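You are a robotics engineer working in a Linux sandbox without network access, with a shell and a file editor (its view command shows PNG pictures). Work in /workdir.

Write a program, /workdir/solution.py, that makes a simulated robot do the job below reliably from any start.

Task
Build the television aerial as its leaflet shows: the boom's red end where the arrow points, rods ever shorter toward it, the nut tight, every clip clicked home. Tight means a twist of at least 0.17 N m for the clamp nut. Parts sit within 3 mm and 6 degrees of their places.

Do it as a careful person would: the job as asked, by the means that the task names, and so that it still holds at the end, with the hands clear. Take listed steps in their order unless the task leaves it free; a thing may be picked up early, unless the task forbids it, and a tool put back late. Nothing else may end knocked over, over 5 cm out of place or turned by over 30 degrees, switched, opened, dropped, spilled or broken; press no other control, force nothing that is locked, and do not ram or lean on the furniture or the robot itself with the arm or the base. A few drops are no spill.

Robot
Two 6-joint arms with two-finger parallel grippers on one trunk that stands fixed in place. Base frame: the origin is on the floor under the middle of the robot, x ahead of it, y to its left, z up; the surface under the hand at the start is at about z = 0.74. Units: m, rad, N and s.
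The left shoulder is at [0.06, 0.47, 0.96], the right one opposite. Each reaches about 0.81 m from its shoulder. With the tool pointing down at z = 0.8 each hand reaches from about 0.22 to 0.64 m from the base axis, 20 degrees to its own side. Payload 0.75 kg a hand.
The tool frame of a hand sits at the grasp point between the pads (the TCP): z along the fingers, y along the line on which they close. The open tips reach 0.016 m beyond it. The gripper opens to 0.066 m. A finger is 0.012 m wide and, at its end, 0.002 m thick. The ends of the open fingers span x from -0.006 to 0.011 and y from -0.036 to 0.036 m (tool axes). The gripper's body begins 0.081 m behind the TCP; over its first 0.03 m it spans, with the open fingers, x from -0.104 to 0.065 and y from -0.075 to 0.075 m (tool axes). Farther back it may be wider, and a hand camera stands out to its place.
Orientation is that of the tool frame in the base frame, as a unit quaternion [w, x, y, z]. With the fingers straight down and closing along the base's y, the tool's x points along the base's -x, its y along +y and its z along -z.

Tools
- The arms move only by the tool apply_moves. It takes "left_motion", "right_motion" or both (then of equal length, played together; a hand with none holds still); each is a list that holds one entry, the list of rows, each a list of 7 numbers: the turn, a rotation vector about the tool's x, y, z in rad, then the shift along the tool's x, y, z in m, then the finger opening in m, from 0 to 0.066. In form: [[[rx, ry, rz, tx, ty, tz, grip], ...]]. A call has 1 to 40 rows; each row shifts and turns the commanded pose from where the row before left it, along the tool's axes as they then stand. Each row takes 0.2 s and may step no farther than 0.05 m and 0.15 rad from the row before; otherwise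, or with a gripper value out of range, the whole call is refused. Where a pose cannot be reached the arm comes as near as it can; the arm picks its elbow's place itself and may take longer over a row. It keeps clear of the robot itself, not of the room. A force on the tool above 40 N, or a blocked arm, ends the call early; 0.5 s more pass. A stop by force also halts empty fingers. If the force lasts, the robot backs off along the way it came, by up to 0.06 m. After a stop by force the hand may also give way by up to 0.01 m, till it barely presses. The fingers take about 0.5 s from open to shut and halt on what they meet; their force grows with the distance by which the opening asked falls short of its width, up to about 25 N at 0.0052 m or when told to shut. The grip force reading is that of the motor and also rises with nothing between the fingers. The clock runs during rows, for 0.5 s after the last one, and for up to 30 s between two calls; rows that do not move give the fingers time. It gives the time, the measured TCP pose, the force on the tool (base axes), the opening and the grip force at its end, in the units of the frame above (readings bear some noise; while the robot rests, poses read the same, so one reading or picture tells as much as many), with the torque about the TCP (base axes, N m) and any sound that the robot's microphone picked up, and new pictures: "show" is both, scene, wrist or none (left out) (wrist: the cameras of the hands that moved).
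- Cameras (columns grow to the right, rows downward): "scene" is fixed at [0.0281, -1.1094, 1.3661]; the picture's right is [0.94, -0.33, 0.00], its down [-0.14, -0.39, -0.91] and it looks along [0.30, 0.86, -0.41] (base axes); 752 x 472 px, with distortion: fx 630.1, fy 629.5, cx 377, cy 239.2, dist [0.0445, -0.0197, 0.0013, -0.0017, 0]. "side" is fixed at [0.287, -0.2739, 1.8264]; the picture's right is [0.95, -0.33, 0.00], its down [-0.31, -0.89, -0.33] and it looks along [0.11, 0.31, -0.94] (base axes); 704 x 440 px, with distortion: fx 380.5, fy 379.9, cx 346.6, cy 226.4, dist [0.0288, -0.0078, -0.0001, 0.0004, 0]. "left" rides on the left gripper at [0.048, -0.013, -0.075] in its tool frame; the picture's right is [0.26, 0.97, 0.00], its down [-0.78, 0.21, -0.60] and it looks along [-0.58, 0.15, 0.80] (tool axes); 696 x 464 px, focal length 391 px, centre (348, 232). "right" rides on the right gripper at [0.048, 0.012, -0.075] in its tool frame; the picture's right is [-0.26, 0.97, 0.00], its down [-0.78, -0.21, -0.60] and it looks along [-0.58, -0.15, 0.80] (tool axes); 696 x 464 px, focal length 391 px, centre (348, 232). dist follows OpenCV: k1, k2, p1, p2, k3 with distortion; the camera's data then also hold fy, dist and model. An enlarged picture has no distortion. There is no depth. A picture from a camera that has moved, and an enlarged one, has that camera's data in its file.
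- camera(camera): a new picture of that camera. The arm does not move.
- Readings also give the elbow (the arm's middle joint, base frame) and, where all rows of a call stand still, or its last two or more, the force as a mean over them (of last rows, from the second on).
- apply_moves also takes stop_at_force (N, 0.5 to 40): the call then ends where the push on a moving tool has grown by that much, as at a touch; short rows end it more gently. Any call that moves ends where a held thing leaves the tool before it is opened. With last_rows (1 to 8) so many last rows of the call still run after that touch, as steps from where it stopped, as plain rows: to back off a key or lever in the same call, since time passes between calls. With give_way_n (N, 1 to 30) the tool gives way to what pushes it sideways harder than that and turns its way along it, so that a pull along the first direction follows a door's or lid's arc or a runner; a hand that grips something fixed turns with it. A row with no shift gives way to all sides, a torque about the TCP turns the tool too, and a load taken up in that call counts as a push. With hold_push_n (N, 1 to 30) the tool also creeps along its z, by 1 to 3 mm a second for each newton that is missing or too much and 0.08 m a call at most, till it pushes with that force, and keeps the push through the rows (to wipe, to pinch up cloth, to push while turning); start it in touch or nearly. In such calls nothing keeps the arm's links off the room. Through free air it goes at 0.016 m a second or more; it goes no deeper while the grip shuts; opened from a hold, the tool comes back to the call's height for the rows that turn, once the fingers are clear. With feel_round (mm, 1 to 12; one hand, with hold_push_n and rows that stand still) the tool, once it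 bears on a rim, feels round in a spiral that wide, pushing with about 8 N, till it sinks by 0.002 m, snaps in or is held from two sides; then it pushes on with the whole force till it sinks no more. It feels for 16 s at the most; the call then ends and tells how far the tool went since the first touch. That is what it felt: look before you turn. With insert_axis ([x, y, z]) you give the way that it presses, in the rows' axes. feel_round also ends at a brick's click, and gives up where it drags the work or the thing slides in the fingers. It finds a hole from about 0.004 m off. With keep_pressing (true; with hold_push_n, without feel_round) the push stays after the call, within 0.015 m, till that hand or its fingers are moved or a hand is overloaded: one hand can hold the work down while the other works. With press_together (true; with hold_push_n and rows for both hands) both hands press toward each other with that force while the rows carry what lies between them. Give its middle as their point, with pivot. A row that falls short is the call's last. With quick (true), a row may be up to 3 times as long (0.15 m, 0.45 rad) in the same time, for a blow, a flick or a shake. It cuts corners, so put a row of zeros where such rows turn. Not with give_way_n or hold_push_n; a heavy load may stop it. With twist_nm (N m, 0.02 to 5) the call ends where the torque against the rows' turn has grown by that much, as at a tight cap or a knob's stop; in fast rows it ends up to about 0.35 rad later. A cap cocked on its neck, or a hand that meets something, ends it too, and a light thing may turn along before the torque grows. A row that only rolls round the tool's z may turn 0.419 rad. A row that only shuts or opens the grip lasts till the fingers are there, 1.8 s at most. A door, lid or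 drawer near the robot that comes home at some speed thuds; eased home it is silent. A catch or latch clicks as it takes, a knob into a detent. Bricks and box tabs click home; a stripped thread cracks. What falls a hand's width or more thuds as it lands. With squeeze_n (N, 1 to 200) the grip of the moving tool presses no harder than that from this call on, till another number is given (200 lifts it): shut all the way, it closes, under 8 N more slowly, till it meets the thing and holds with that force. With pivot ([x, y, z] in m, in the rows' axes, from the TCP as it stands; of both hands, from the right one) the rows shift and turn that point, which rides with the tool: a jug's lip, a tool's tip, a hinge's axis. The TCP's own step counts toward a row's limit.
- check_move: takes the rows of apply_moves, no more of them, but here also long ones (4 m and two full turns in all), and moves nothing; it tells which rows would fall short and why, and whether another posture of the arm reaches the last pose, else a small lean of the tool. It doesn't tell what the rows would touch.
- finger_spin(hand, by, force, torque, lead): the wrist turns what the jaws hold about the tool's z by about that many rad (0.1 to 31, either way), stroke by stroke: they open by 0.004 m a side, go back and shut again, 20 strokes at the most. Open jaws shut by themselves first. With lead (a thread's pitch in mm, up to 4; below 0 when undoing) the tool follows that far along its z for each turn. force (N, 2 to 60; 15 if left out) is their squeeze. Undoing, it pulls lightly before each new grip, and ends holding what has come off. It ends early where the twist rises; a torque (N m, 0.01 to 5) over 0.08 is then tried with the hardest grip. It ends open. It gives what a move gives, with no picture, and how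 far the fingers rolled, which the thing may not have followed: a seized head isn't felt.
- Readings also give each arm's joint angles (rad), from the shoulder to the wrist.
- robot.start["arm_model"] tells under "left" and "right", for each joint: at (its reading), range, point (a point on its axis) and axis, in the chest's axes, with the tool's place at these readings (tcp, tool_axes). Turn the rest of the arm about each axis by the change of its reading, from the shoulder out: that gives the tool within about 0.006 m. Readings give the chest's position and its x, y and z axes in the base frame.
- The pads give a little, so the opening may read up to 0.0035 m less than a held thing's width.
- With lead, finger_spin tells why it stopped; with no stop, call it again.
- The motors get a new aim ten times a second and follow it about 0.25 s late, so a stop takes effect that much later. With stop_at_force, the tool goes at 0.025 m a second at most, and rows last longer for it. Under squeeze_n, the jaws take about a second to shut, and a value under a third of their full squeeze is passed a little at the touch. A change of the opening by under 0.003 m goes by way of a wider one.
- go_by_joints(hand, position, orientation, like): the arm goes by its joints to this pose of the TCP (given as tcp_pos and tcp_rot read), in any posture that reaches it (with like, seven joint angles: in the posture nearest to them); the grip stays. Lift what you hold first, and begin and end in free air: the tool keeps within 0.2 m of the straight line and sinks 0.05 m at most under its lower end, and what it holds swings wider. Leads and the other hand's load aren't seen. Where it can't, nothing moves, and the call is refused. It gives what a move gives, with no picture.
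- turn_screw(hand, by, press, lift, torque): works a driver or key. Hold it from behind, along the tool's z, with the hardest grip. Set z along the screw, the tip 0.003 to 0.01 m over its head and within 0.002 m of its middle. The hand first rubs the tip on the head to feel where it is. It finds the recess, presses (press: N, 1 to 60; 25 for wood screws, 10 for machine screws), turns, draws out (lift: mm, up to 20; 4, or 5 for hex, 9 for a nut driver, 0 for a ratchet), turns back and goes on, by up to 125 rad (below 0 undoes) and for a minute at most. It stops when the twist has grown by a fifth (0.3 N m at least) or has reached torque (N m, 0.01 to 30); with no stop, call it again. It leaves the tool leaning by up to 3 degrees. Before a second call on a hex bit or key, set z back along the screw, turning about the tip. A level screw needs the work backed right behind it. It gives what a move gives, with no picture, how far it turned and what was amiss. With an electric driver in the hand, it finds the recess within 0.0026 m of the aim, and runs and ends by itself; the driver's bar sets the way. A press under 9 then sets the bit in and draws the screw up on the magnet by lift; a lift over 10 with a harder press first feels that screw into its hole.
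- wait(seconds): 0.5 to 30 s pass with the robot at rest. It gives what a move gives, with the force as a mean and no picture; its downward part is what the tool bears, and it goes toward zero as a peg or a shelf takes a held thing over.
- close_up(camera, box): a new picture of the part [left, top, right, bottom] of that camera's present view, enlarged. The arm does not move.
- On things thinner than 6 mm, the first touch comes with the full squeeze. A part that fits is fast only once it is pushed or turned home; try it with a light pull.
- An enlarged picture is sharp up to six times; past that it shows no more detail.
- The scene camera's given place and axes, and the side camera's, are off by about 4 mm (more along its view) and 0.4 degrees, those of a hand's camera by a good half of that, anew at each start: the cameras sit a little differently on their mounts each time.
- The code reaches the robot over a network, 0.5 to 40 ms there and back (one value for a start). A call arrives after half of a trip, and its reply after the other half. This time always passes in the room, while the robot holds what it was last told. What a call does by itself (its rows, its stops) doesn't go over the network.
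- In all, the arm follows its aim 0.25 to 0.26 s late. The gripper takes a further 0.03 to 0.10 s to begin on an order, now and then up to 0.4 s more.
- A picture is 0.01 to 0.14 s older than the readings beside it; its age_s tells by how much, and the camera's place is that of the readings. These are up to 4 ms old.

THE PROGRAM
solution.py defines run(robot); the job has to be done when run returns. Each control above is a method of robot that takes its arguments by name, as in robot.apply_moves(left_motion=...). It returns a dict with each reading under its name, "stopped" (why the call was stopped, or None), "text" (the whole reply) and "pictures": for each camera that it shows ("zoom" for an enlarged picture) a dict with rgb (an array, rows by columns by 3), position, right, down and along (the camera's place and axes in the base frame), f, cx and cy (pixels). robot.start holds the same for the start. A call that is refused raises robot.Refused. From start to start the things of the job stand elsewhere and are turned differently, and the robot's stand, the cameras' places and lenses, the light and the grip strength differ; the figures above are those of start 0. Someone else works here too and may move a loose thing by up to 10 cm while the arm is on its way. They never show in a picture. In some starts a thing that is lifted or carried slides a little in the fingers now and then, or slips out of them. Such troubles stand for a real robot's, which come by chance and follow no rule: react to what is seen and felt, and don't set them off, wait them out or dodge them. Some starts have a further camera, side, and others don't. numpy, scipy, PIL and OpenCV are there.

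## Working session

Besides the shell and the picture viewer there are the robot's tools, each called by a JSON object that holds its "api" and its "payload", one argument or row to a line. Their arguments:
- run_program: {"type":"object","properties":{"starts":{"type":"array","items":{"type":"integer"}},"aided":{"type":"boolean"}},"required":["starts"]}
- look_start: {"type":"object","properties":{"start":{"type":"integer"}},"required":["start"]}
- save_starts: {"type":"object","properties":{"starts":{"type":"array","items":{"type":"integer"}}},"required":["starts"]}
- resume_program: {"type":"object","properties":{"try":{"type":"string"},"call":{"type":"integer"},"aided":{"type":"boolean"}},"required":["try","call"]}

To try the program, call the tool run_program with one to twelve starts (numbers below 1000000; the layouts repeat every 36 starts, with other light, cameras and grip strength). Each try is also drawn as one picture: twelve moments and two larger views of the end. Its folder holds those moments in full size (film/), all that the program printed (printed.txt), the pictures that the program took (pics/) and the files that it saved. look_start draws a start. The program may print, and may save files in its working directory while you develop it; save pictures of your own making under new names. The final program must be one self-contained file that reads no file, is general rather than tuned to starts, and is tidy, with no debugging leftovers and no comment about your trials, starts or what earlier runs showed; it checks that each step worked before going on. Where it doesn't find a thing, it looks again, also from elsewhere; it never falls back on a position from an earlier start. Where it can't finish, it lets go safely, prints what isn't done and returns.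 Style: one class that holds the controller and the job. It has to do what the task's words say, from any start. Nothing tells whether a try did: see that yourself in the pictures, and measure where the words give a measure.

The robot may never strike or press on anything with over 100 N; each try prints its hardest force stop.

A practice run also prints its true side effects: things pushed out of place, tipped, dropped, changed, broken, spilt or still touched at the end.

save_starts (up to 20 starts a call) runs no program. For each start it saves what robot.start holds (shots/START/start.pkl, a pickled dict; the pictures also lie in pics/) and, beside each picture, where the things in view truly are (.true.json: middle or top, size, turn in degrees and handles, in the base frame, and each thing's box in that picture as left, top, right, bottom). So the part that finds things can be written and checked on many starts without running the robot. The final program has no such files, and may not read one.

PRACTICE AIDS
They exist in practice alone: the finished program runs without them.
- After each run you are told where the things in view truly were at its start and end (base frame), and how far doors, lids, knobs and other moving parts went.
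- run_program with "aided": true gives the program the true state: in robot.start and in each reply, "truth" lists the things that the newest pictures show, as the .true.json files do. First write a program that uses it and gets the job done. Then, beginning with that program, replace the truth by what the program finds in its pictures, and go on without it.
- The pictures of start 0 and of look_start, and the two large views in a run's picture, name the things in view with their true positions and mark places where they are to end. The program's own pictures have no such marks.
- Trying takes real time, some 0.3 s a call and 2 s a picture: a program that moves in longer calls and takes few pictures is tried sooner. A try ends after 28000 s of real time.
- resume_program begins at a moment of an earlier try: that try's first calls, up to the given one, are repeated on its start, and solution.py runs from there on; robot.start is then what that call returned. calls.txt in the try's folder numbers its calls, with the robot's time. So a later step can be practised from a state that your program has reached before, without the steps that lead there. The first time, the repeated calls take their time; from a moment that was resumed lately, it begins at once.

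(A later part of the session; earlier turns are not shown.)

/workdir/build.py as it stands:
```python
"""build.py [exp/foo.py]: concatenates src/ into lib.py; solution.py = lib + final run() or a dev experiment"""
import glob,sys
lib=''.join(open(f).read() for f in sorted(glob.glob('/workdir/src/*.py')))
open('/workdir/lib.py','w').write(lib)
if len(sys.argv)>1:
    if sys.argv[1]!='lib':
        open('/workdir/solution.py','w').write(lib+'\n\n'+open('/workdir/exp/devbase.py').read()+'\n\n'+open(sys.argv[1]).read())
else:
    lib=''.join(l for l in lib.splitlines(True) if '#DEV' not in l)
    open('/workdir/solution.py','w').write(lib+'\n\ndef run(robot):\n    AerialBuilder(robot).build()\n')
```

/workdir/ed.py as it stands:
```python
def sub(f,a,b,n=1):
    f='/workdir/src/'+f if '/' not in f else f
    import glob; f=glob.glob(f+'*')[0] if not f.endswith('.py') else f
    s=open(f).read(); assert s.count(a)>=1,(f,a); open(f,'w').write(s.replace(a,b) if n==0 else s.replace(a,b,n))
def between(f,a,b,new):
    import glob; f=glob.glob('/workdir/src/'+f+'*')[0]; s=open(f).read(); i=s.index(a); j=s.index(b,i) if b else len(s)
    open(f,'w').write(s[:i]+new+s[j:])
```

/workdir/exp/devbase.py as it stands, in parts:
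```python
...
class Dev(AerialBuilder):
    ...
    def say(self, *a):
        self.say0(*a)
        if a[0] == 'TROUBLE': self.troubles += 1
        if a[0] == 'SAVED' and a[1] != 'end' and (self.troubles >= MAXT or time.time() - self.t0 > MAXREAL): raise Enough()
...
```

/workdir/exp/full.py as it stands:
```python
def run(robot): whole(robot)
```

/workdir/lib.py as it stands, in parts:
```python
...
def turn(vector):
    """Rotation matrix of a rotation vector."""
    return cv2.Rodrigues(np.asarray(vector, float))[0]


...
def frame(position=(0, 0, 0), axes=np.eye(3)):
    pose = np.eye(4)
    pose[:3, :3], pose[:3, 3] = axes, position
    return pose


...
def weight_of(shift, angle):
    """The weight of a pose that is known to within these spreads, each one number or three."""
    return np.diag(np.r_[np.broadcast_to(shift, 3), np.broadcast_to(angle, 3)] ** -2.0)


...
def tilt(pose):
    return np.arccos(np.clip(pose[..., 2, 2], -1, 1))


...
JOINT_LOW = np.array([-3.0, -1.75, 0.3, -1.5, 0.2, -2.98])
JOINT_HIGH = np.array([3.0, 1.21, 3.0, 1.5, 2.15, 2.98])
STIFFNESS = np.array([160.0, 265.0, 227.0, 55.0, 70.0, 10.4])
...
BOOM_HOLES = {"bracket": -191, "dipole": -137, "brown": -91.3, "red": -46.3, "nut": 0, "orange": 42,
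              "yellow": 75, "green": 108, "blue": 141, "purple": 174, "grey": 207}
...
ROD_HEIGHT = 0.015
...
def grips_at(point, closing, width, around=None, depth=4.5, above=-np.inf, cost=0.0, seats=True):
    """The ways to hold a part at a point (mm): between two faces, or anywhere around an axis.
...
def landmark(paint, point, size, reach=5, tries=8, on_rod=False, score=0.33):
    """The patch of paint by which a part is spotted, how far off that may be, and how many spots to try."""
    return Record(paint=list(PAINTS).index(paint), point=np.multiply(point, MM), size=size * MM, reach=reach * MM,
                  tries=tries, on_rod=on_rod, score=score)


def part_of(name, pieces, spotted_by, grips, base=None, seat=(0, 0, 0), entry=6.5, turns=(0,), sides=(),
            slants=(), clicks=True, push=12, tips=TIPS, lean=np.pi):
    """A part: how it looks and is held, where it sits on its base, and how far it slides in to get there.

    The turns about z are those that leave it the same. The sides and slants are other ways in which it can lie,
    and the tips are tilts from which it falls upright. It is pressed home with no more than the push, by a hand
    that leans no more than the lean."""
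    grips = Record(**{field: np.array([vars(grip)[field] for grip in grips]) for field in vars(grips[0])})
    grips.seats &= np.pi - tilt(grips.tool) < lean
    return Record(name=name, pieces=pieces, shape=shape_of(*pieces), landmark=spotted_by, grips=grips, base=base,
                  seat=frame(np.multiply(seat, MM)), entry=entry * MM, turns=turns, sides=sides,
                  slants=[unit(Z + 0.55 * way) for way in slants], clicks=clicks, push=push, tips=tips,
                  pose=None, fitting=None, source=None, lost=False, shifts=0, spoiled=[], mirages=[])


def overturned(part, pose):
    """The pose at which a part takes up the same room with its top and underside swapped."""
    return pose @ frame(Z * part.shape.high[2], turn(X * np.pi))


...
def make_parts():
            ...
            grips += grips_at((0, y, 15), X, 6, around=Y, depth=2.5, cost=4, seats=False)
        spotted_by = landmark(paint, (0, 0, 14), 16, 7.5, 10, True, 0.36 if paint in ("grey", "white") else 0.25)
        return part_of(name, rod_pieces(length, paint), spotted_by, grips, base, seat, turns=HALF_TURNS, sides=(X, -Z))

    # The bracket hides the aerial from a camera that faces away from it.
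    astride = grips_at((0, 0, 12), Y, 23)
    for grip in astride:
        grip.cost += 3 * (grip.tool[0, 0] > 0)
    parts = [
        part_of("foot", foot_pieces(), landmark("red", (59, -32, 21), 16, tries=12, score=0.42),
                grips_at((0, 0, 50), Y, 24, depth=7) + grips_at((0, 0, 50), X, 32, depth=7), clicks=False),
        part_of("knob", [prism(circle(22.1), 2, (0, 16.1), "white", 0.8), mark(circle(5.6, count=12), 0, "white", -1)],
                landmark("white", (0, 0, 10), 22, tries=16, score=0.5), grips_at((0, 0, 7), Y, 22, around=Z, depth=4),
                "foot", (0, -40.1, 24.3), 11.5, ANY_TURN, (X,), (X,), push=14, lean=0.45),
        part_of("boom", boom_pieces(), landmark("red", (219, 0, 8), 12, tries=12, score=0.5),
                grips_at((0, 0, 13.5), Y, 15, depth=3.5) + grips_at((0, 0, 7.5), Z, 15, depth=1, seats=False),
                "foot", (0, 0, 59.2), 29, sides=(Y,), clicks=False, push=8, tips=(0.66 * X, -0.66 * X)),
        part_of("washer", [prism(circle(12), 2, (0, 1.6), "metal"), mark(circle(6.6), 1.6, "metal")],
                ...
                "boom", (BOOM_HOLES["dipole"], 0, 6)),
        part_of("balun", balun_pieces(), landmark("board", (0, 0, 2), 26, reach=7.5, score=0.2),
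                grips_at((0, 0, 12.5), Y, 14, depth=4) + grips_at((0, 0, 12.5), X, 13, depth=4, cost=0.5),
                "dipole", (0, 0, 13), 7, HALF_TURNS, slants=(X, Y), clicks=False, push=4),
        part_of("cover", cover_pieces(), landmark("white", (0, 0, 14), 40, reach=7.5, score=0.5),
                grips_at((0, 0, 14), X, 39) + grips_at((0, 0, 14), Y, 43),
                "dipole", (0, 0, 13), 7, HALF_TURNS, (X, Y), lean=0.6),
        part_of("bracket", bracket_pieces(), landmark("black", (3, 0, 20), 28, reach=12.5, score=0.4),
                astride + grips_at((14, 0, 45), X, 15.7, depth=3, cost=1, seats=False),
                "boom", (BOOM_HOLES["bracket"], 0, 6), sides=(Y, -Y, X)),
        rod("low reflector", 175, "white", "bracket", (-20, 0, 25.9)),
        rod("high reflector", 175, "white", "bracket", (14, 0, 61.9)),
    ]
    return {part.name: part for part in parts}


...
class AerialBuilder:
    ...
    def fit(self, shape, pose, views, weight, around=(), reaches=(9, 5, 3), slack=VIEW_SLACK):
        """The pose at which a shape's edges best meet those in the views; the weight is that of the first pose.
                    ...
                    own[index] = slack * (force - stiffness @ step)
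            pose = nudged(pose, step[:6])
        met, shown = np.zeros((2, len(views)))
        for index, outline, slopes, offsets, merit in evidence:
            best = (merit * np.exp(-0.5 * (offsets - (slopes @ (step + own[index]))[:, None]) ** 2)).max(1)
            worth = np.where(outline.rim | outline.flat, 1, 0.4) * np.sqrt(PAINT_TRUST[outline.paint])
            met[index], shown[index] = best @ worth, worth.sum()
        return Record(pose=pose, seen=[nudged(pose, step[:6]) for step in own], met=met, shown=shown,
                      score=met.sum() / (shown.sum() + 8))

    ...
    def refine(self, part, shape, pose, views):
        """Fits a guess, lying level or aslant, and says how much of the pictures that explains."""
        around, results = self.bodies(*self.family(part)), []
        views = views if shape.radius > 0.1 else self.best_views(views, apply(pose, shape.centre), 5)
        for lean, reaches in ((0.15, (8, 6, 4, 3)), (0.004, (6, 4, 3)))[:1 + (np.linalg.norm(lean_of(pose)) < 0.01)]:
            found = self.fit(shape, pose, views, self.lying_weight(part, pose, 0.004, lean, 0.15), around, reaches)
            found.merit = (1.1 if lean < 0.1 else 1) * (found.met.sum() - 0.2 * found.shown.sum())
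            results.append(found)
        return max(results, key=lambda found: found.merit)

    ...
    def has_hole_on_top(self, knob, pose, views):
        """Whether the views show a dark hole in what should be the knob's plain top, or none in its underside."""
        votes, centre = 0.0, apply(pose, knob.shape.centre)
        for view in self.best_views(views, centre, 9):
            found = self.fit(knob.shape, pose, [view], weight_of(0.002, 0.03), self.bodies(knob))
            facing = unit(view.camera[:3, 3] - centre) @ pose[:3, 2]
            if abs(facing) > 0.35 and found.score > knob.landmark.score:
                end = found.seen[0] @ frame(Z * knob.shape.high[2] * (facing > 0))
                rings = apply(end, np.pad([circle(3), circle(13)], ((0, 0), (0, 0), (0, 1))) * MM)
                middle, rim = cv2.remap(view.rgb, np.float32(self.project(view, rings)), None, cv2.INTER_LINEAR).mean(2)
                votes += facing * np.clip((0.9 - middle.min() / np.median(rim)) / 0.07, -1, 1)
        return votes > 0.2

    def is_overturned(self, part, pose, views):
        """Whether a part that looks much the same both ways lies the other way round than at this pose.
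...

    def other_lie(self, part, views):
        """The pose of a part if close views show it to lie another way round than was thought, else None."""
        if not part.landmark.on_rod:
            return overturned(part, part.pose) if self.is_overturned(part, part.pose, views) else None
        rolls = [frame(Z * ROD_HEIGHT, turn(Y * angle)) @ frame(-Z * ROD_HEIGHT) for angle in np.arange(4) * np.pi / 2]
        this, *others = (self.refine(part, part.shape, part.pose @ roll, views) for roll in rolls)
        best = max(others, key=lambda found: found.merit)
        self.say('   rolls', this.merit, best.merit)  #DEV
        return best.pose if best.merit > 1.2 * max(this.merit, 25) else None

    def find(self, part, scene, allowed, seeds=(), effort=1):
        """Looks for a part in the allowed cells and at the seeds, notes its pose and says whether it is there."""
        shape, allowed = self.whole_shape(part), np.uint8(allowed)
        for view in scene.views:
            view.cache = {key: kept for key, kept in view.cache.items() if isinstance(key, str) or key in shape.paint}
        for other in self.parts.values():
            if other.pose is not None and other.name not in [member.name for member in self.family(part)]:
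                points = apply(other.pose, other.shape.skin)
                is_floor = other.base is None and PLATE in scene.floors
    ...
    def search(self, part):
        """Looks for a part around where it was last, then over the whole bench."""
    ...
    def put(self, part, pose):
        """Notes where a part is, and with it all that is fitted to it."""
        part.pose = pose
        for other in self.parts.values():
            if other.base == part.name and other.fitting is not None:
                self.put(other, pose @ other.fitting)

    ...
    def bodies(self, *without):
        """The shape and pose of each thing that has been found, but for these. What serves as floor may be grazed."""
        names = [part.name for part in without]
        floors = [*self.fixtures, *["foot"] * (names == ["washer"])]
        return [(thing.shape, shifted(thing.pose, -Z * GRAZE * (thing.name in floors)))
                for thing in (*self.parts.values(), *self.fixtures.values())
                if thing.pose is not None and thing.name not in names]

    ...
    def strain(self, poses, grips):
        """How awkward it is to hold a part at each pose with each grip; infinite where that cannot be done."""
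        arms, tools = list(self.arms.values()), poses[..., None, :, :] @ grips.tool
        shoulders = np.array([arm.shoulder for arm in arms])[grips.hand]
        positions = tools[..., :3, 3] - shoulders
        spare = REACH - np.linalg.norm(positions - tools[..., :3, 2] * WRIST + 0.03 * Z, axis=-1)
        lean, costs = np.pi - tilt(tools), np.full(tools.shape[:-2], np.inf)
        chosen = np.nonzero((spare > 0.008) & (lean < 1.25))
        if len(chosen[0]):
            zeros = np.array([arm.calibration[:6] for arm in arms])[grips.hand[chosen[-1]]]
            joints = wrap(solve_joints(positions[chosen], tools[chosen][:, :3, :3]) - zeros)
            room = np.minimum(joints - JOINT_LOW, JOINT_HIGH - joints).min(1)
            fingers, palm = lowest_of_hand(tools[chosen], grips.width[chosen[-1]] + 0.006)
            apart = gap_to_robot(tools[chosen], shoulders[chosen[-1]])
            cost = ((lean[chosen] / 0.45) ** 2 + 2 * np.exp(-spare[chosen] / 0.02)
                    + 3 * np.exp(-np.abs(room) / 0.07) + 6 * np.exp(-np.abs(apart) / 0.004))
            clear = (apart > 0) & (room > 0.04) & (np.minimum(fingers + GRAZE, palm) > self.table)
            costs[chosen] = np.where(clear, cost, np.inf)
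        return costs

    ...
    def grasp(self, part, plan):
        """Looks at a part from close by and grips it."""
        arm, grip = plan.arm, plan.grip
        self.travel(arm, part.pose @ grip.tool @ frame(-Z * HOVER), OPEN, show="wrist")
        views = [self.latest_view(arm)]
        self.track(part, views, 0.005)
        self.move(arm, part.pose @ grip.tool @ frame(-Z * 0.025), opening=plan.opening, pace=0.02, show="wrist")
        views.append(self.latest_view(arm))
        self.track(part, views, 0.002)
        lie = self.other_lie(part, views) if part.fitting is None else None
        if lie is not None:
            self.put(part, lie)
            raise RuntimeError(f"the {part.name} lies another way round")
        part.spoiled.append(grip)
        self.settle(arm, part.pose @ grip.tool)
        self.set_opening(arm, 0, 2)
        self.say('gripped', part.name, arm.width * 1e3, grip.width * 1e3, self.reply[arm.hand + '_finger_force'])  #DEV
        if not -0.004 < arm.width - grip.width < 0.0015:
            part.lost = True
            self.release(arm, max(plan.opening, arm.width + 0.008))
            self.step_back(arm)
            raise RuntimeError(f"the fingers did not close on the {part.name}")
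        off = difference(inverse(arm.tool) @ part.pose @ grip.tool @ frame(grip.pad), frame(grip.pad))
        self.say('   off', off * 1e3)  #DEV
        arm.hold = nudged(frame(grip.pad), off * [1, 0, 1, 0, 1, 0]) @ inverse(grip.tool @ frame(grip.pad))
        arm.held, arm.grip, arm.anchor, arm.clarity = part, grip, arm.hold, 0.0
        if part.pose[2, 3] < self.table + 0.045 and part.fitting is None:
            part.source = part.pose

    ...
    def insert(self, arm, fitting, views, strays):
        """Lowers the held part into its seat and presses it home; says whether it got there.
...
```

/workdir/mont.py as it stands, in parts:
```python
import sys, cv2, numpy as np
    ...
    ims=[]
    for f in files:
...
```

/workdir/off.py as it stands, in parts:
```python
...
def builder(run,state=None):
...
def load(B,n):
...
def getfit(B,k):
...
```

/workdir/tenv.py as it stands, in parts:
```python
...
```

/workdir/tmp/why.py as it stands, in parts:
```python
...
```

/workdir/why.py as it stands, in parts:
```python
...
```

```bash
cd /workdir && cat > tmp/e75.py <<'EOF'
import sys; sys.path.insert(0,'/workdir')
from ed import *
# merit is part of every fit; rolls are compared on the same, accumulated views
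sub('55', '''                      score=met.sum() / (shown.sum() + 8))''', '''                      score=met.sum() / (shown.sum() + 8), merit=met.sum() - 0.2 * shown.sum())''')
sub('57', '''            found.merit = (1.1 if lean < 0.1 else 1) * (found.met.sum() - 0.2 * found.shown.sum())
''', '''            found.merit *= 1.1 if lean < 0.1 else 1
''')
between('57', '''    def other_lie(self, part, views):''', '''    def find(self, part, scene''', '''    def other_lie(self, part, views):
        """The pose of a part if close views show it to lie another way round than was thought, else None."""
        if not part.landmark.on_rod:
            return overturned(part, part.pose) if self.is_overturned(part, part.pose, views) else None
        rolls = [frame(Z * ROD_HEIGHT, turn(Y * angle)) @ frame(-Z * ROD_HEIGHT) for angle in np.arange(4) * np.pi / 2]
        this, *others = (self.fit(part.shape, part.pose @ roll, views, weight_of(0.003, 0.05), self.bodies(part))
                         for roll in rolls)
        best = max(others, key=lambda found: found.merit)
        self.say('   rolls', this.merit, best.merit)  #DEV
        return best.pose if best.merit > 1.2 * max(this.merit, 25) else None

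''')
sub('70', '''        lie = self.other_lie(part, views) if part.fitting is None else None
        if lie is not None:
            self.put(part, lie)
''', '''        views, part.doubts = part.doubts + views, []
        lie = self.other_lie(part, views) if part.fitting is None else None
        if lie is not None:
            part.doubts = views
            self.put(part, lie)
''')
sub('10', "shifts=0, spoiled=[], mirages=[])", "shifts=0, spoiled=[], mirages=[], doubts=[])")
sub('57', "(0.9 - middle.min() / np.median(rim)) / 0.07", "(0.9 - middle.min() / (np.median(rim) + 0.1)) / 0.07")
# reach
sub('00', "JOINT_HIGH = np.array([3.0, 1.21, 3.0", "JOINT_HIGH = np.array([3.0, 1.22, 3.0")
sub('60', '''                    + 3 * np.exp(-np.abs(room) / 0.07) + 6 * np.exp(-np.abs(apart) / 0.004))
            clear = (apart > 0) & (room > 0.04) &''', '''                    + 3 * np.exp(-np.abs(room) / 0.07) + 10 * (room < 0.045) + 6 * np.exp(-np.abs(apart) / 0.004))
            clear = (apart > 0) & (room > 0.01) &''')
sub('10', '''    parts = [
        part_of("foot"''', '''    by_post = (grips_at((14, 0, 45), X, 15.7, depth=3, cost=1, seats=False)
               + grips_at((14, 0, 58), Y, 14.9, depth=4, cost=1.5, seats=False))
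    parts = [
        part_of("foot"''')
sub('10', '''                astride + grips_at((14, 0, 45), X, 15.7, depth=3, cost=1, seats=False),
                "boom", (BOOM_HOLES["bracket"], 0, 6), sides=(Y, -Y, X)),''', '''                astride + by_post, "boom", (BOOM_HOLES["bracket"], 0, 6), sides=(Y, -Y, X)),''')
EOF
cat ed.py; python3 tmp/e75.py && python3 build.py lib && export OMP_NUM_THREADS=1 && python3 tenv.py && python3 why.py 052_start33 519 bracket all 2>&1 | tail -14 | cut -c1-260
```

```text
def sub(f,a,b,n=1):
    f='/workdir/src/'+f if '/' not in f else f
    import glob; f=glob.glob(f+'*')[0] if not f.endswith('.py') else f
    s=open(f).read(); assert s.count(a)>=1,(f,a); open(f,'w').write(s.replace(a,b) if n==0 else s.replace(a,b,n))
def between(f,a,b,new):
    import glob; f=glob.glob('/workdir/src/'+f+'*')[0]; s=open(f).read(); i=s.index(a); j=s.index(b,i) if b else len(s)
    open(f,'w').write(s[:i]+new+s[j:])
knob           [0. 0. 1.] 0.725 0.730 0.735
knob           [1. 0. 0.] 0.660 0.710 0.740
nut            [0. 0. 1.] 0.725 0.733 0.735
nut            [1. 0. 0.] 0.660 0.713 0.745
washer         [0. 0. 1.] 0.000 0.000 0.000
red director   [0. 0. 1.] 0.740 0.748 0.755
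red director   [1. 0. 0.] 0.720 0.735 0.755
red director   [-0. -0. -1.] 0.720 0.738 0.745
dipole         [0. 0. 1.] 0.690 0.720 0.735
balun          [0. 0. 1.] 0.695 0.720 0.735
cover          [0. 0. 1.] 0.695 0.720 0.735
cover          [1. 0. 0.] 0.000 0.677 0.755
cover          [0. 1. 0.] 0.000 0.677 0.755
bracket        [0. 0. 1.] 0.700 0.738 0.775
bracket        [0. 1. 0.] 0.000 0.665 0.785
bracket        [-0. -1. -0.] 0.000 0.670 0.785
bracket        [1. 0. 0.] 0.000 0.693 0.800
foot           [0. 0. 1.] 0.705 0.738 0.750
bracket [632.55 -82.53 735.82] 0.16211905390090497 table 0.735752635012216 pickups 9 [5.19 5.37 5.49]
   (np.float64(0.0074362565299990755), np.float64(0.0329)) self 1.9999999999998457 closed 12.0 []
   (np.float64(0.0074362565299990755), np.float64(0.0329)) self 1.9658949543533581 closed 12.0 []
   (np.float64(0.0074362565299990755), np.float64(0.0329)) self 1.96589495435335 closed 12.0 []
   (np.float64(0.0074362565299990755), np.float64(0.0329)) self 1.9999999999998475 closed 12.0 []
   (np.float64(0.0074362565299990755), np.float64(0.0329)) self 1.877958152131407 closed 12.0 []
   (np.float64(0.0074362565299990755), np.float64(0.0329)) self 1.8779581521314102 closed 12.0 []
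   seat min 2.08842270395134
finite [(0, np.float64(5.2)), (1, np.float64(5.4)), (2, np.float64(5.5)), (3, np.float64(5.5)), (4, np.float64(6.2)), (5, np.float64(6.3)), (6, np.float64(7.5)), (7, np.float64(7.7)), (8, np.float64(23.6))]
route 8.049679137776646 right False [[ 0.24  0.95  0.19]
 [ 0.75 -0.3   0.58]
 [ 0.61 -0.   -0.79]] 0.0329
```

```bash
cd /workdir && export OMP_NUM_THREADS=1 && cat > troll.py <<'EOF'
from off import *
import re
class Q(Off):
    def say(self,*a): self.last=a
allr=[]
for run in sys.argv[1:]:
    B=builder(run); B.__class__=Q; out=[]
    for l in open(B.run+'/log.txt'):
        m=re.search(r' f(\d+) track (\w+ director|\w+ reflector) v \[(\d+), (\d+)\] (\S+)',l)
        if not m or float(m[5])<0.15: continue
        what,p,last,found=getfit(B,int(m[1]))
        if p.fitting is not None: continue
        views=[load(B,int(m[3])),load(B,int(m[4]))]; p.pose=found.seen[-1]
        r=B.other_lie(p,views); _,a,b=B.last; allr.append(b/a)
        if b>0.92*a: out.append('%s%s f%s %.0f/%.0f%s'%(p.name[:3],'(side)'*bool(tilt(p.pose)>1),m[1],a,b,' SWITCH'*(r is not None)))
    print(run[-11:],' | '.join(out),flush=True)
print(len(allr),np.percentile(allr,[5,50,90,99]))
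EOF
python3 troll.py runs/052_* runs/051_* runs/050_* 2>&1 | cut -c1-300
```

```text
052_start33 gre f201 115/118
052_start34 yel f204 126/193 SWITCH | yel f208 121/188 SWITCH | yel f212 123/191 SWITCH | yel f216 131/195 SWITCH | yel f220 118/186 SWITCH
052_start35 gre f204 116/113
052_start42 
052_start44 
052_start46 
052_start52 
052_start54 
051_start28 pur f28 89/85
051_start29 gre f23 106/106
051_start30 
051_start31 
051_start32 gre f23 139/139
051_start56 bro f183 142/137 | gre f274 106/100
051_start60 gre f216 92/87
051_start63 
050_start20 
050_start21 pur f236 99/92
050_start22 
050_start23 hig(side) f396 121/156 SWITCH
050_start24 
050_start25 
050_start26 
050_start27 
338 [0.64 0.75 0.86 1.51]
```

```bash
cd /workdir && python3 build.py exp/full.py && cp -r src tmp/src_0705 && for x in "35 205 372" "52 170 260"; do set -- $x; echo "== $1"; awk -v a=$2 -v b=$3 '{t=substr($1,2)+0; if(t>=a&&t<=b) print}' runs/052_start$1/log.txt | grep -v "settle\|SAVED\|   off" | cut -c1-150 | head -60; done
```

```text
== 35
[211.1 c77]  f47 track foot v [54] 0.61 of 604 [-1.  -1.4  1.5 -1.7 -4.  -1.2]
[212.6 c78]  f48 track foot v [54, 55] 0.55 of 637 [-0.3  0.6  0.3  0.4 -1.9  1.6]
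[220.6 c83] gripped foot 23.8 24 33.5
[239.0 c86]    ROBOT ['stopped in row 4 (right hand): the held thing left the tool; the commanded pose is now the measured one']
[239.0 c86] TROUBLE the arm was stopped: stopped in row 4 (right hand): the held thing left the tool; the commanded pose is now the measured one
[256.3 c94]  f49 find foot v [59, 60] 0.65 of 434 [0.]
[256.3 c94] shift foot right 4.65 [ 430.  -120.   741.3] 90
[262.4 c95]  f50 track foot v [61] 0.61 of 510 [ 0.5  1.  -0.2 -4.5  4.5 -1. ]
[263.9 c96]  f51 track foot v [61, 62] 0.62 of 622 [ 0.1  0.   0.3 -1.4  1.1  1.2]
[273.1 c102] gripped foot 31.8 32 33.1
[287.6 c104] slid [-0.5  2.9 -0.2  8.8 -2.2  6.3]
[288.7 c105] slid [-0.1  2.3  0.4 11.2 -4.2  3.1]
[293.4 c109]  f52 track foot v [63] 0.61 of 470 [  0.5   0.4  -0.5  -0.2   2.5 -12.8]
[293.4 c109] seat knob right 0.799 [  -0.2   -0.  -100. ]
[300.2 c110]  f53 track knob v [64] 0.84 of 71 [-0.   0.3  0.3  0.4 -0.9 -1.7]
[301.6 c111]  f54 track knob v [64, 65] 0.85 of 98 [-0.1  0.1 -0.6 -0.2  0.  -7. ]
[306.2 c114] gripped knob 20.8 22 33.2
[307.7 c115]  f55 hold knob v [66] 0.81 of 118 [-0.2 -0.1 -0.3  4.3 -7.8 -0. ]
[314.5 c117]  f56 hold knob v [67] 0.74 of 120 [ 0.   0.   0.  -2.8 37.2  0.2]
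[314.5 c117]  f57 track foot v [67] 0.50 of 758 [  1.3  -0.4  -0.   -2.1 -11.9  -0.5]
[314.5 c117] sight knob [ 0.9  1.3 37.4  1.4 22.9 -3.6]
[315.7 c119]  f58 hold knob v [68] 0.74 of 119 [-0.   0.  -0.  -0.4 -0.6  0.1]
[315.7 c119]  f59 track foot v [67, 68] 0.46 of 777 [ 0.2  0.5 -0.5  1.2 -5.6 -0. ]
[315.7 c119] sight knob [ 2.8  1.  21.8  6.5 -5.5  4.4]
[316.9 c121]  f60 hold knob v [69] 0.74 of 118 [-0.  -0.   0.   0.8 -0.4 -0.1]
[316.9 c121]  f61 track foot v [68, 69] 0.44 of 787 [ 0.1 -0.1  0.   0.9 -4.7  0.8]
[316.9 c121] sight knob [-1.9 -3.  20.2 -3.7 -2.1  0.2]
[318.0 c123]  f62 hold knob v [70] 0.74 of 119 [ 0.  -0.  -0.1 -0.6 -1.6 -0.1]
[318.0 c123]  f63 track foot v [69, 70] 0.44 of 770 [-0.5  0.  -0.7  0.8 -2.9 -0.6]
[318.0 c123] sight knob [-1.8 -1.1 17.5  1.7 -5.2  2.6]
[320.4 c125]  f64 hold knob v [71] 0.75 of 119 [ 0.1  0.  -0.1 -2.  -0.5  0.1]
[320.4 c125]  f65 track foot v [70, 71] 0.39 of 760 [ 0.3 -0.4  1.4 -4.   3.2  2.2]
[320.4 c125] sight knob [ 0.1  0.3  1.2 -1.3  7.7  2. ]
[321.4 c126]    ROBOT ['heard: snap']
[325.4 c130]  f66 track foot v [72] 0.52 of 831 [-0.4 -0.1  0.   1.2 18.5  0.1]
[325.4 c130]  f67 check knob v [72] 0.85 of 78 [-0.2  0.1  0.8 -0.1 23.  -0.2]
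[325.4 c130] DONE knob
[325.4 c130] seat boom right 0.94 [   0.1   -0.2 -100. ]
[334.1 c131]  f68 track boom v [73] 0.84 of 393 [-0.5  0.1 -0.7  1.6 12.1 -1. ]
[335.7 c132]  f69 track boom v [73, 74] 0.85 of 441 [ 0.1 -0.1  0.2 -0.2  6.  -1. ]
[345.4 c138] gripped boom 14.6 15 33.5
[346.9 c139] TROUBLE the boom has slipped out of the fingers
[347.6 c140]    ROBOT ['stopped in row 2 (right hand): the held thing left the tool; the commanded pose is now the measured one']
[347.6 c140] TROUBLE the arm was stopped: stopped in row 2 (right hand): the held thing left the tool; the commanded pose is now the measured one
[365.4 c148]  f70 find boom v [79, 80] 0.79 of 254 [0.]
[365.4 c148] seat boom right 1.15 [   0.1   -0.2 -100. ]
== 52
[171.2 c63]  f38 hold knob v [44] 0.75 of 119 [ 0.1  0.1 -0.1 -4.2 33.1 -0.5]
[171.2 c63]  f39 track foot v [44] 0.55 of 750 [ 0.3 -1.1  1.2 -2.7 -5.7 -1.1]
[171.2 c63] sight knob [-2.3  1.5 37.3 21.6 14.7 -0.4]
[172.4 c65]  f40 hold knob v [45] 0.78 of 118 [-0.  -0.  -0.   2.  -1.8  0.2]
[172.4 c65]  f41 track foot v [44, 45] 0.50 of 765 [-0.4  0.3 -0.  -0.3 -3.8 -0.1]
[172.4 c65] sight knob [ 1.2  0.4 20.5 -4.3 -3.1 -2.2]
[175.3 c67]  f42 hold knob v [46] 0.76 of 117 [ 0.  -0.   0.  -1.2 -2.  -0.5]
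[175.3 c67]  f43 track foot v [45, 46] 0.45 of 768 [-0.1 -0.2 -0.1 -1.  -4.8  0.6]
[175.3 c67] sight knob [ 0.3  0.1  2.6 -4.6  0.2  2.7]
[177.3 c70]  f44 hold knob v [47] 0.76 of 117 [ 0.   0.  -0.  -0.2 -1.1  0.2]
[177.3 c70]  f45 track foot v [47] 0.46 of 764 [-0.2 -0.2 -0.  -0.6  1.9 -0.4]
[177.3 c70] sight knob [ 0.3  0.   0.9 -4.9 -1.2  2.9]
[178.9 c71]    ROBOT ['heard: snap']
[184.1 c75]  f46 track foot v [48] 0.61 of 796 [ 0.1  0.   0.4 -0.1 12.9  3.1]
[184.1 c75]  f47 check knob v [48] 0.84 of 76 [ 0.1  0.2  0.6  7.4 11.4 -1.2]
[184.1 c75] DONE knob
[184.1 c75] seat boom right 0.764 [  -0.2    0.  -100. ]
[188.3 c76]  f48 track boom v [49] 0.84 of 368 [-0.3 -0.3  2.3 -3.6  0.9 -0.4]
[189.7 c77]  f49 track boom v [49, 50] 0.80 of 426 [-0.3 -0.3 -0.4 -0.5  1.4 -0.9]
[194.4 c80] gripped boom 14.6 15 33.3
[195.9 c81] TROUBLE the boom has slipped out of the fingers
[196.7 c82]    ROBOT ['stopped in row 1 (right hand): the held thing left the tool; the commanded pose is now the measured one']
[196.7 c82] TROUBLE the arm was stopped: stopped in row 1 (right hand): the held thing left the tool; the commanded pose is now the measured one
[212.3 c90]  f50 find boom v [55, 56] 0.83 of 258 [0.]
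[212.3 c90] seat boom right 0.807 [  -0.2    0.  -100. ]
[229.3 c91]  f51 track boom v [57] 0.85 of 399 [-0.8  0.2  0.2 -0.   6.9 -0.5]
[230.7 c92]  f52 track boom v [57, 58] 0.78 of 439 [ 0.5 -0.2  0.5  1.5  2.1 -2.7]
[234.0 c94] gripped boom 14.6 15 32.8
[235.5 c95]  f53 hold boom v [59] 0.72 of 398 [ 0.  -0.1 -0.   0.6  3.  -0.2]
[242.8 c97]  f54 hold boom v [60] 0.70 of 395 [-0.1  0.1  0.2 -2.9 -1.6 -1.1]
[242.8 c97]  f55 track foot v [60] 0.70 of 280 [  0.1   0.5  -1.    2.5  -6.8 -11.4]
[242.8 c97] sight boom [-3.5  2.3 49.4 20.5 13.5 14.8]
[243.8 c99]  f56 hold boom v [61] 0.70 of 395 [-0.1  0.   0.1 -3.2 -0.4  0.1]
[243.8 c99]  f57 track foot v [60, 61] 0.66 of 290 [ 0.2  0.1 -0.7 -0.3  7.3  2.1]
[243.8 c99] sight boom [ 1.  -1.2 41.6 -7.9 -6.4  1.9]
[246.7 c101]  f58 hold boom v [62] 0.62 of 318 [  0.4   0.4  -1.4 -11.8  30.1 -28.7]
[246.7 c101]  f59 track foot v [61, 62] 0.66 of 315 [ 0.  -0.   0.2  0.6 -0.8  0.9]
[246.7 c101] sight boom [ 4.6 -0.8 29.6 -2.  18.4 27. ]
[249.1 c104]  f60 hold boom v [63] 0.62 of 320 [ 0.1 -0.   0.   0.2  8.4  0.9]
[249.1 c104]  f61 track foot v [62, 63] 0.65 of 295 [-0.5 -0.1  0.9 -2.6 -9.9 -2.6]
[249.1 c104] sight boom [ 0.8 -1.5 40.6  7.   4.8  1.7]
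[250.2 c106]  f62 hold boom v [64] 0.62 of 323 [ 0.  -0.   0.  -0.1 -0.3 -0.4]
[250.2 c106]  f63 track foot v [63, 64] 0.61 of 298 [ 0.5 -0.2  0.3 -0.7 -3.9 -1.6]
[250.2 c106] sight boom [-0.4 -0.4 37.2  1.8 -0.2  4.5]
[252.8 c108]  f64 hold boom v [65] 0.63 of 320 [ 0.1  0.  -0.2  1.  -2.5 -0.3]
[252.8 c108]  f65 track foot v [64, 65] 0.65 of 316 [ 0.1  0.1 -0.3  0.7  2.5  3.6]
[252.8 c108] sight boom [  0.3   0.2  21.5 -10.1  -3.7  -0.1]
[256.2 c111]  f66 hold boom v [66] 0.76 of 390 [ 0.  -0.6  0.7 22.5  5.5 19.8]
[256.2 c111]  f67 track foot v [66] 0.62 of 421 [ 0.2  0.3 -0.6  5.5 10.1  3.5]
[256.2 c111] sight boom [  0.1  -0.    1.4 -38.2   8.  -23.4]
```

```bash
cd /workdir && for x in "44 195 245" "52 880 1010"; do set -- $x; echo "== $1"; awk -v a=$2 -v b=$3 '{t=substr($1,2)+0; if(t>=a&&t<=b) print}' runs/052_start$1/log.txt | grep -v "SAVED\|   off\| hold \|track foot .*xx" | cut -c1-130 | head -75; done
```

```text
== 44
[196.0 c74]  f43 track foot v [48, 49] 0.65 of 677 [0.1 0.5 1.  0.4 2.6 2.3]
[197.8 c75]    settle [-2.1 -0.1 -0.7 -4.5  3.1  1.9] -0.6
[199.3 c76]    settle [ 0.6  0.4  2.7 -1.9 -3.2  1.4] -1.7
[200.8 c77]    settle [-1.7 -0.9 -1.9 -5.   2.5  0.7] -1.5
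[202.3 c78]    settle [-0.9 -1.2  0.1 -4.4  3.7  1.3] -1.1
[203.5 c79] gripped foot 23.7 24 32.5
[210.8 c80] slid [-9.5  8.8 -2.3  5.5 -1.9 25.1]
[212.9 c81] slid [-5.7  5.6 -1.8 11.1  5.2 15.3]
[217.5 c85]  f44 track foot v [50] 0.29 of 522 [-8.2  6.3  2.8  4.5 12.  14.1]
[217.5 c85]  f45 track foot v [50] 0.33 of 544 [-9.6  3.3 -0.3  3.1 62.3 20.1]
[217.5 c85] TROUBLE the foot is not where it was
[232.2 c90]  f46 find foot v [54, 55] 0.69 of 570 [0.]
[232.2 c90] seat knob right 1.73 [ 11.9   3.8 -99.2]
[241.5 c91]  f47 track knob v [56] 0.82 of 73 [ 2.4 -0.4 -1.6 47.  10.9 18.7]
[242.9 c92]  f48 track knob v [56, 57] 0.83 of 99 [ 0.1  1.3 -1.6 10.8  5.2 -4. ]
[244.9 c93]    settle [ 0.6  1.8 -0.6  0.6  0.2 -3.1] -1.1
== 52
[882.3 c456]  f235 track foot v [173, 174] 0.51 of 807 [ 0.1  0.3 -0.2 -0.7  2.4  0.4]
[882.3 c456] sight purple director [-3.3  0.1  5.6 -7.   3.  -1.4]
[884.8 c459]  f237 track foot v [174, 175] 0.53 of 843 [-0.2  0.   0.3 -0.8 -2.  -0.8]
[884.8 c459] sight purple director [-0.6 -1.3 18.2 -1.4  4.9  0.7]
[887.5 c461]  f239 track foot v [175, 176] 0.53 of 767 [ -0.4  -0.1   1.6 -17.4   4.2  -1.4]
[887.5 c461] sight purple director [ -1.5  -2.6   6.3   4.7 -19.4   1. ]
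[889.9 c464]  f241 track foot v [176, 177] 0.53 of 851 [ 0.5 -0.  -1.7 16.9 -2.7  2.4]
[889.9 c464] sight purple director [ 1.8  0.9 17.6 44.  18.9 -4.8]
[891.3 c466]  f243 track foot v [177, 178] 0.52 of 830 [-0.1 -0.1  0.4 -0.1  0.8 -0.6]
[891.3 c466] sight purple director [ 0.3  1.5 14.7  0.9  1.8 -0.8]
[893.7 c468]  f245 track foot v [178, 179] 0.50 of 773 [-0.6  0.1 -0.3  0.8  2.4 -0.9]
[893.7 c468] sight purple director [ 0.7  0.6  4.9  2.7  1.3 -3.5]
[895.4 c470]  f247 track foot v [180] 0.52 of 762 [ 0.4  0.  -0.1 -1.6 -0.4  1.3]
[895.4 c470] sight purple director [0.6 0.7 2.3 8.2 2.2 2.7]
[896.9 c472]  f249 track foot v [181] 0.51 of 764 [ 0.  -0.1  0.  -1.1 -1.2 -0.7]
[896.9 c472] sight purple director [ 0.5  0.6  2.2  7.5 -0.9  4.2]
[898.4 c474]  f251 track foot v [182] 0.51 of 754 [ 0.  -0.  -0.1 -9.2 -2.1  1. ]
[898.4 c474] sight purple director [ 0.7  0.7  1.9 13.4 -9.7  3.4]
[899.9 c476]  f253 track foot v [183] 0.52 of 763 [ 0.4  0.  -0.4  3.3 -0.   1.7]
[899.9 c476] sight purple director [ 0.6  0.7  2.  11.2 -7.   0.1]
[899.9 c476] rests purple director
[904.2 c480]  f254 track foot v [184] 0.54 of 1090 [-0.4  0.2  0.   9.9 -4.7 -0.1]
[904.2 c480]  f255 check purple director v [184] 0.52 of 132 [ -0.1   0.9  -1.4  22.8 -15.3 -14.8]
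[904.2 c480] DONE purple director
[904.2 c480] press purple director 7 8
[910.1 c481]  f256 track purple director v [185] 0.57 of 140 [ 0.3 -0.1  0.7  0.9  2.2 -7.2]
[911.5 c482]  f257 track purple director v [185, 186] 0.59 of 186 [-0.  -0.   0.6  2.8  1.3  2.8]
[913.5 c483]    settle [-0.4  1.5 -2.7  4.4  0.7  0.6] -0.3
[914.9 c484]    settle [ 0.3  0.5 -0.7  2.5 -1.3 -2.2] -0.8
[916.0 c485] gripped purple director 10.9 12 33.1
[917.4 c486]    ROBOT ['heard: snap']
[921.3 c490]  f258 track foot v [187] 0.47 of 648 [-1.  -0.8  0.4 -5.7 13.5 -0.2]
[921.3 c490] seat grey director left 1.88 [ 24.7   0.1 -96.9]
[927.4 c491]  f259 track grey director v [188] 0.63 of 128 [ -0.2   0.3   0.4  -0.1   0.6 -10.7]
[928.8 c492]  f260 track grey director v [188, 189] 0.58 of 190 [ 0.2 -0.   0.5 -0.6 -1.8  8.4]
[928.8 c492]    rolls 144 105
[930.9 c493]    settle [-1.2 -0.1 -2.7  1.4  4.1 -1.1] -0.8
[932.5 c494]    settle [-0.1 -0.1 -0.4  1.8 -0.3 -1.6] -0.6
[933.6 c495] gripped grey director 10.9 12 33.2
[937.7 c498]  f263 track foot v [191] 0.52 of 766 [ 0.6  0.5  0.6  3.1 -8.3 -0.9]
[937.7 c498] sight grey director [-1.6 -2.4 32.6  8.   9.7  5.1]
[939.0 c500]  f265 track foot v [191, 192] 0.53 of 702 [ 0.1  0.1 -0.1 -0.3  0.5 -0.1]
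[939.0 c500] sight grey director [-0.8  0.2 15.6 -1.6 -8.5  1.3]
[941.5 c502]  f267 track foot v [192, 193] 0.51 of 581 [-0.1 -0.4  0.6 -2.5 -0.2 -0.9]
[941.5 c502] sight grey director [0.5 0.6 1.  3.2 0.9 1.4]
[942.9 c504]  f269 track foot v [194] 0.52 of 580 [ 0.1 -0.2  0.1 -1.1 -0.   0.8]
[942.9 c504] sight grey director [0.8 0.7 0.3 5.3 1.2 0.7]
[944.2 c505]    ROBOT ['heard: snap']
[948.3 c509]  f270 track foot v [195] 0.57 of 1002 [ 0.8  0.5 -0.8  3.  -3.1  9.8]
[948.3 c509]  f271 check grey director v [195] 0.45 of 124 [  0.2   0.2  -1.4   5.8 -19.7  -4.7]
[948.3 c509] DONE grey director
[948.3 c509] seat dipole right 0.392 [  0.3 -13.3 -99.1]
[956.8 c511]  f272 track dipole v [196] 0.61 of 623 [-0.   0.1  0.9  1.1 -2.7 -1. ]
[958.0 c512]  f273 track dipole v [196, 197] 0.59 of 737 [ 0.1 -0.3 -1.1  2.5  5.4  2.9]
[960.1 c513]    settle [-5.1 -1.  -7.2 -2.8 15.6 -0.1] 8.5
[962.9 c515]    settle [-1.7 -0.7 -0.  -2.8  5.2 -2.1] -1.9
[964.5 c516]    settle [-0.7  0.7 -0.8  0.2 -0.4  1.4] -2.2
[965.6 c517] gripped dipole 34.7 43 32.9
[970.1 c521] TROUBLE the fingers did not close on the dipole
[981.5 c526]  f274 find dipole v [199, 203] 0.67 of 355 [0.]
[981.5 c526] seat dipole right 1.97 [  0.3 -13.3 -99.1]
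[990.2 c527]  f275 track dipole v [204] 0.63 of 587 [-0.  -0.   0.7  3.1 -3.6  1.2]
[991.6 c528]  f276 track dipole v [204, 205] 0.56 of 742 [ 0.8 -0.1 -0.8  1.7  7.5  0.6]
[993.6 c529]    settle [0.1 0.4 1.1 0.6 2.1 4.9] -3
[995.3 c530] gripped dipole 41.8 43 32.5
[995.3 c530]    way out [10.  0.  0.]
[1001.3 c533]  f279 track foot v [207] 0.62 of 789 [ 0.   0.4 -1.6  3.6  1.2 -0.5]
[1001.3 c533] sight dipole [ -0.9   0.1  29.7 -11.6 -20.1 -13.1]
[1002.5 c535]  f281 track foot v [207, 208] 0.62 of 793 [-0.2  0.1  0.2  0.4 -0.6  0.8]
[1002.5 c535] sight dipole [-0.2  0.1 15.9  9.3 -3.8  2.1]
[1005.1 c537]  f283 track foot v [208, 209] 0.63 of 763 [ 0.3 -0.1  0.2  0.4 -0.2 -1. ]
[1005.1 c537] sight dipole [ 1.5 -0.2  7.4  4.3  1.6 -0. ]
[1008.0 c540]  f285 track foot v [209, 210] 0.62 of 789 [-0.4  0.   0.1 -1.1  0.1  0.7]
[1008.0 c540] sight dipole [ 1.9 -0.2 18.3  0.8 -0.8 -3.5]
[1009.0 c542]  f287 track foot v [210, 211] 0.63 of 797 [-0.2 -0.1 -0.2 -0.8  0.6  0.7]
```

```bash
cd /workdir && python3 build.py exp/full.py
```

```text
(no output)
```

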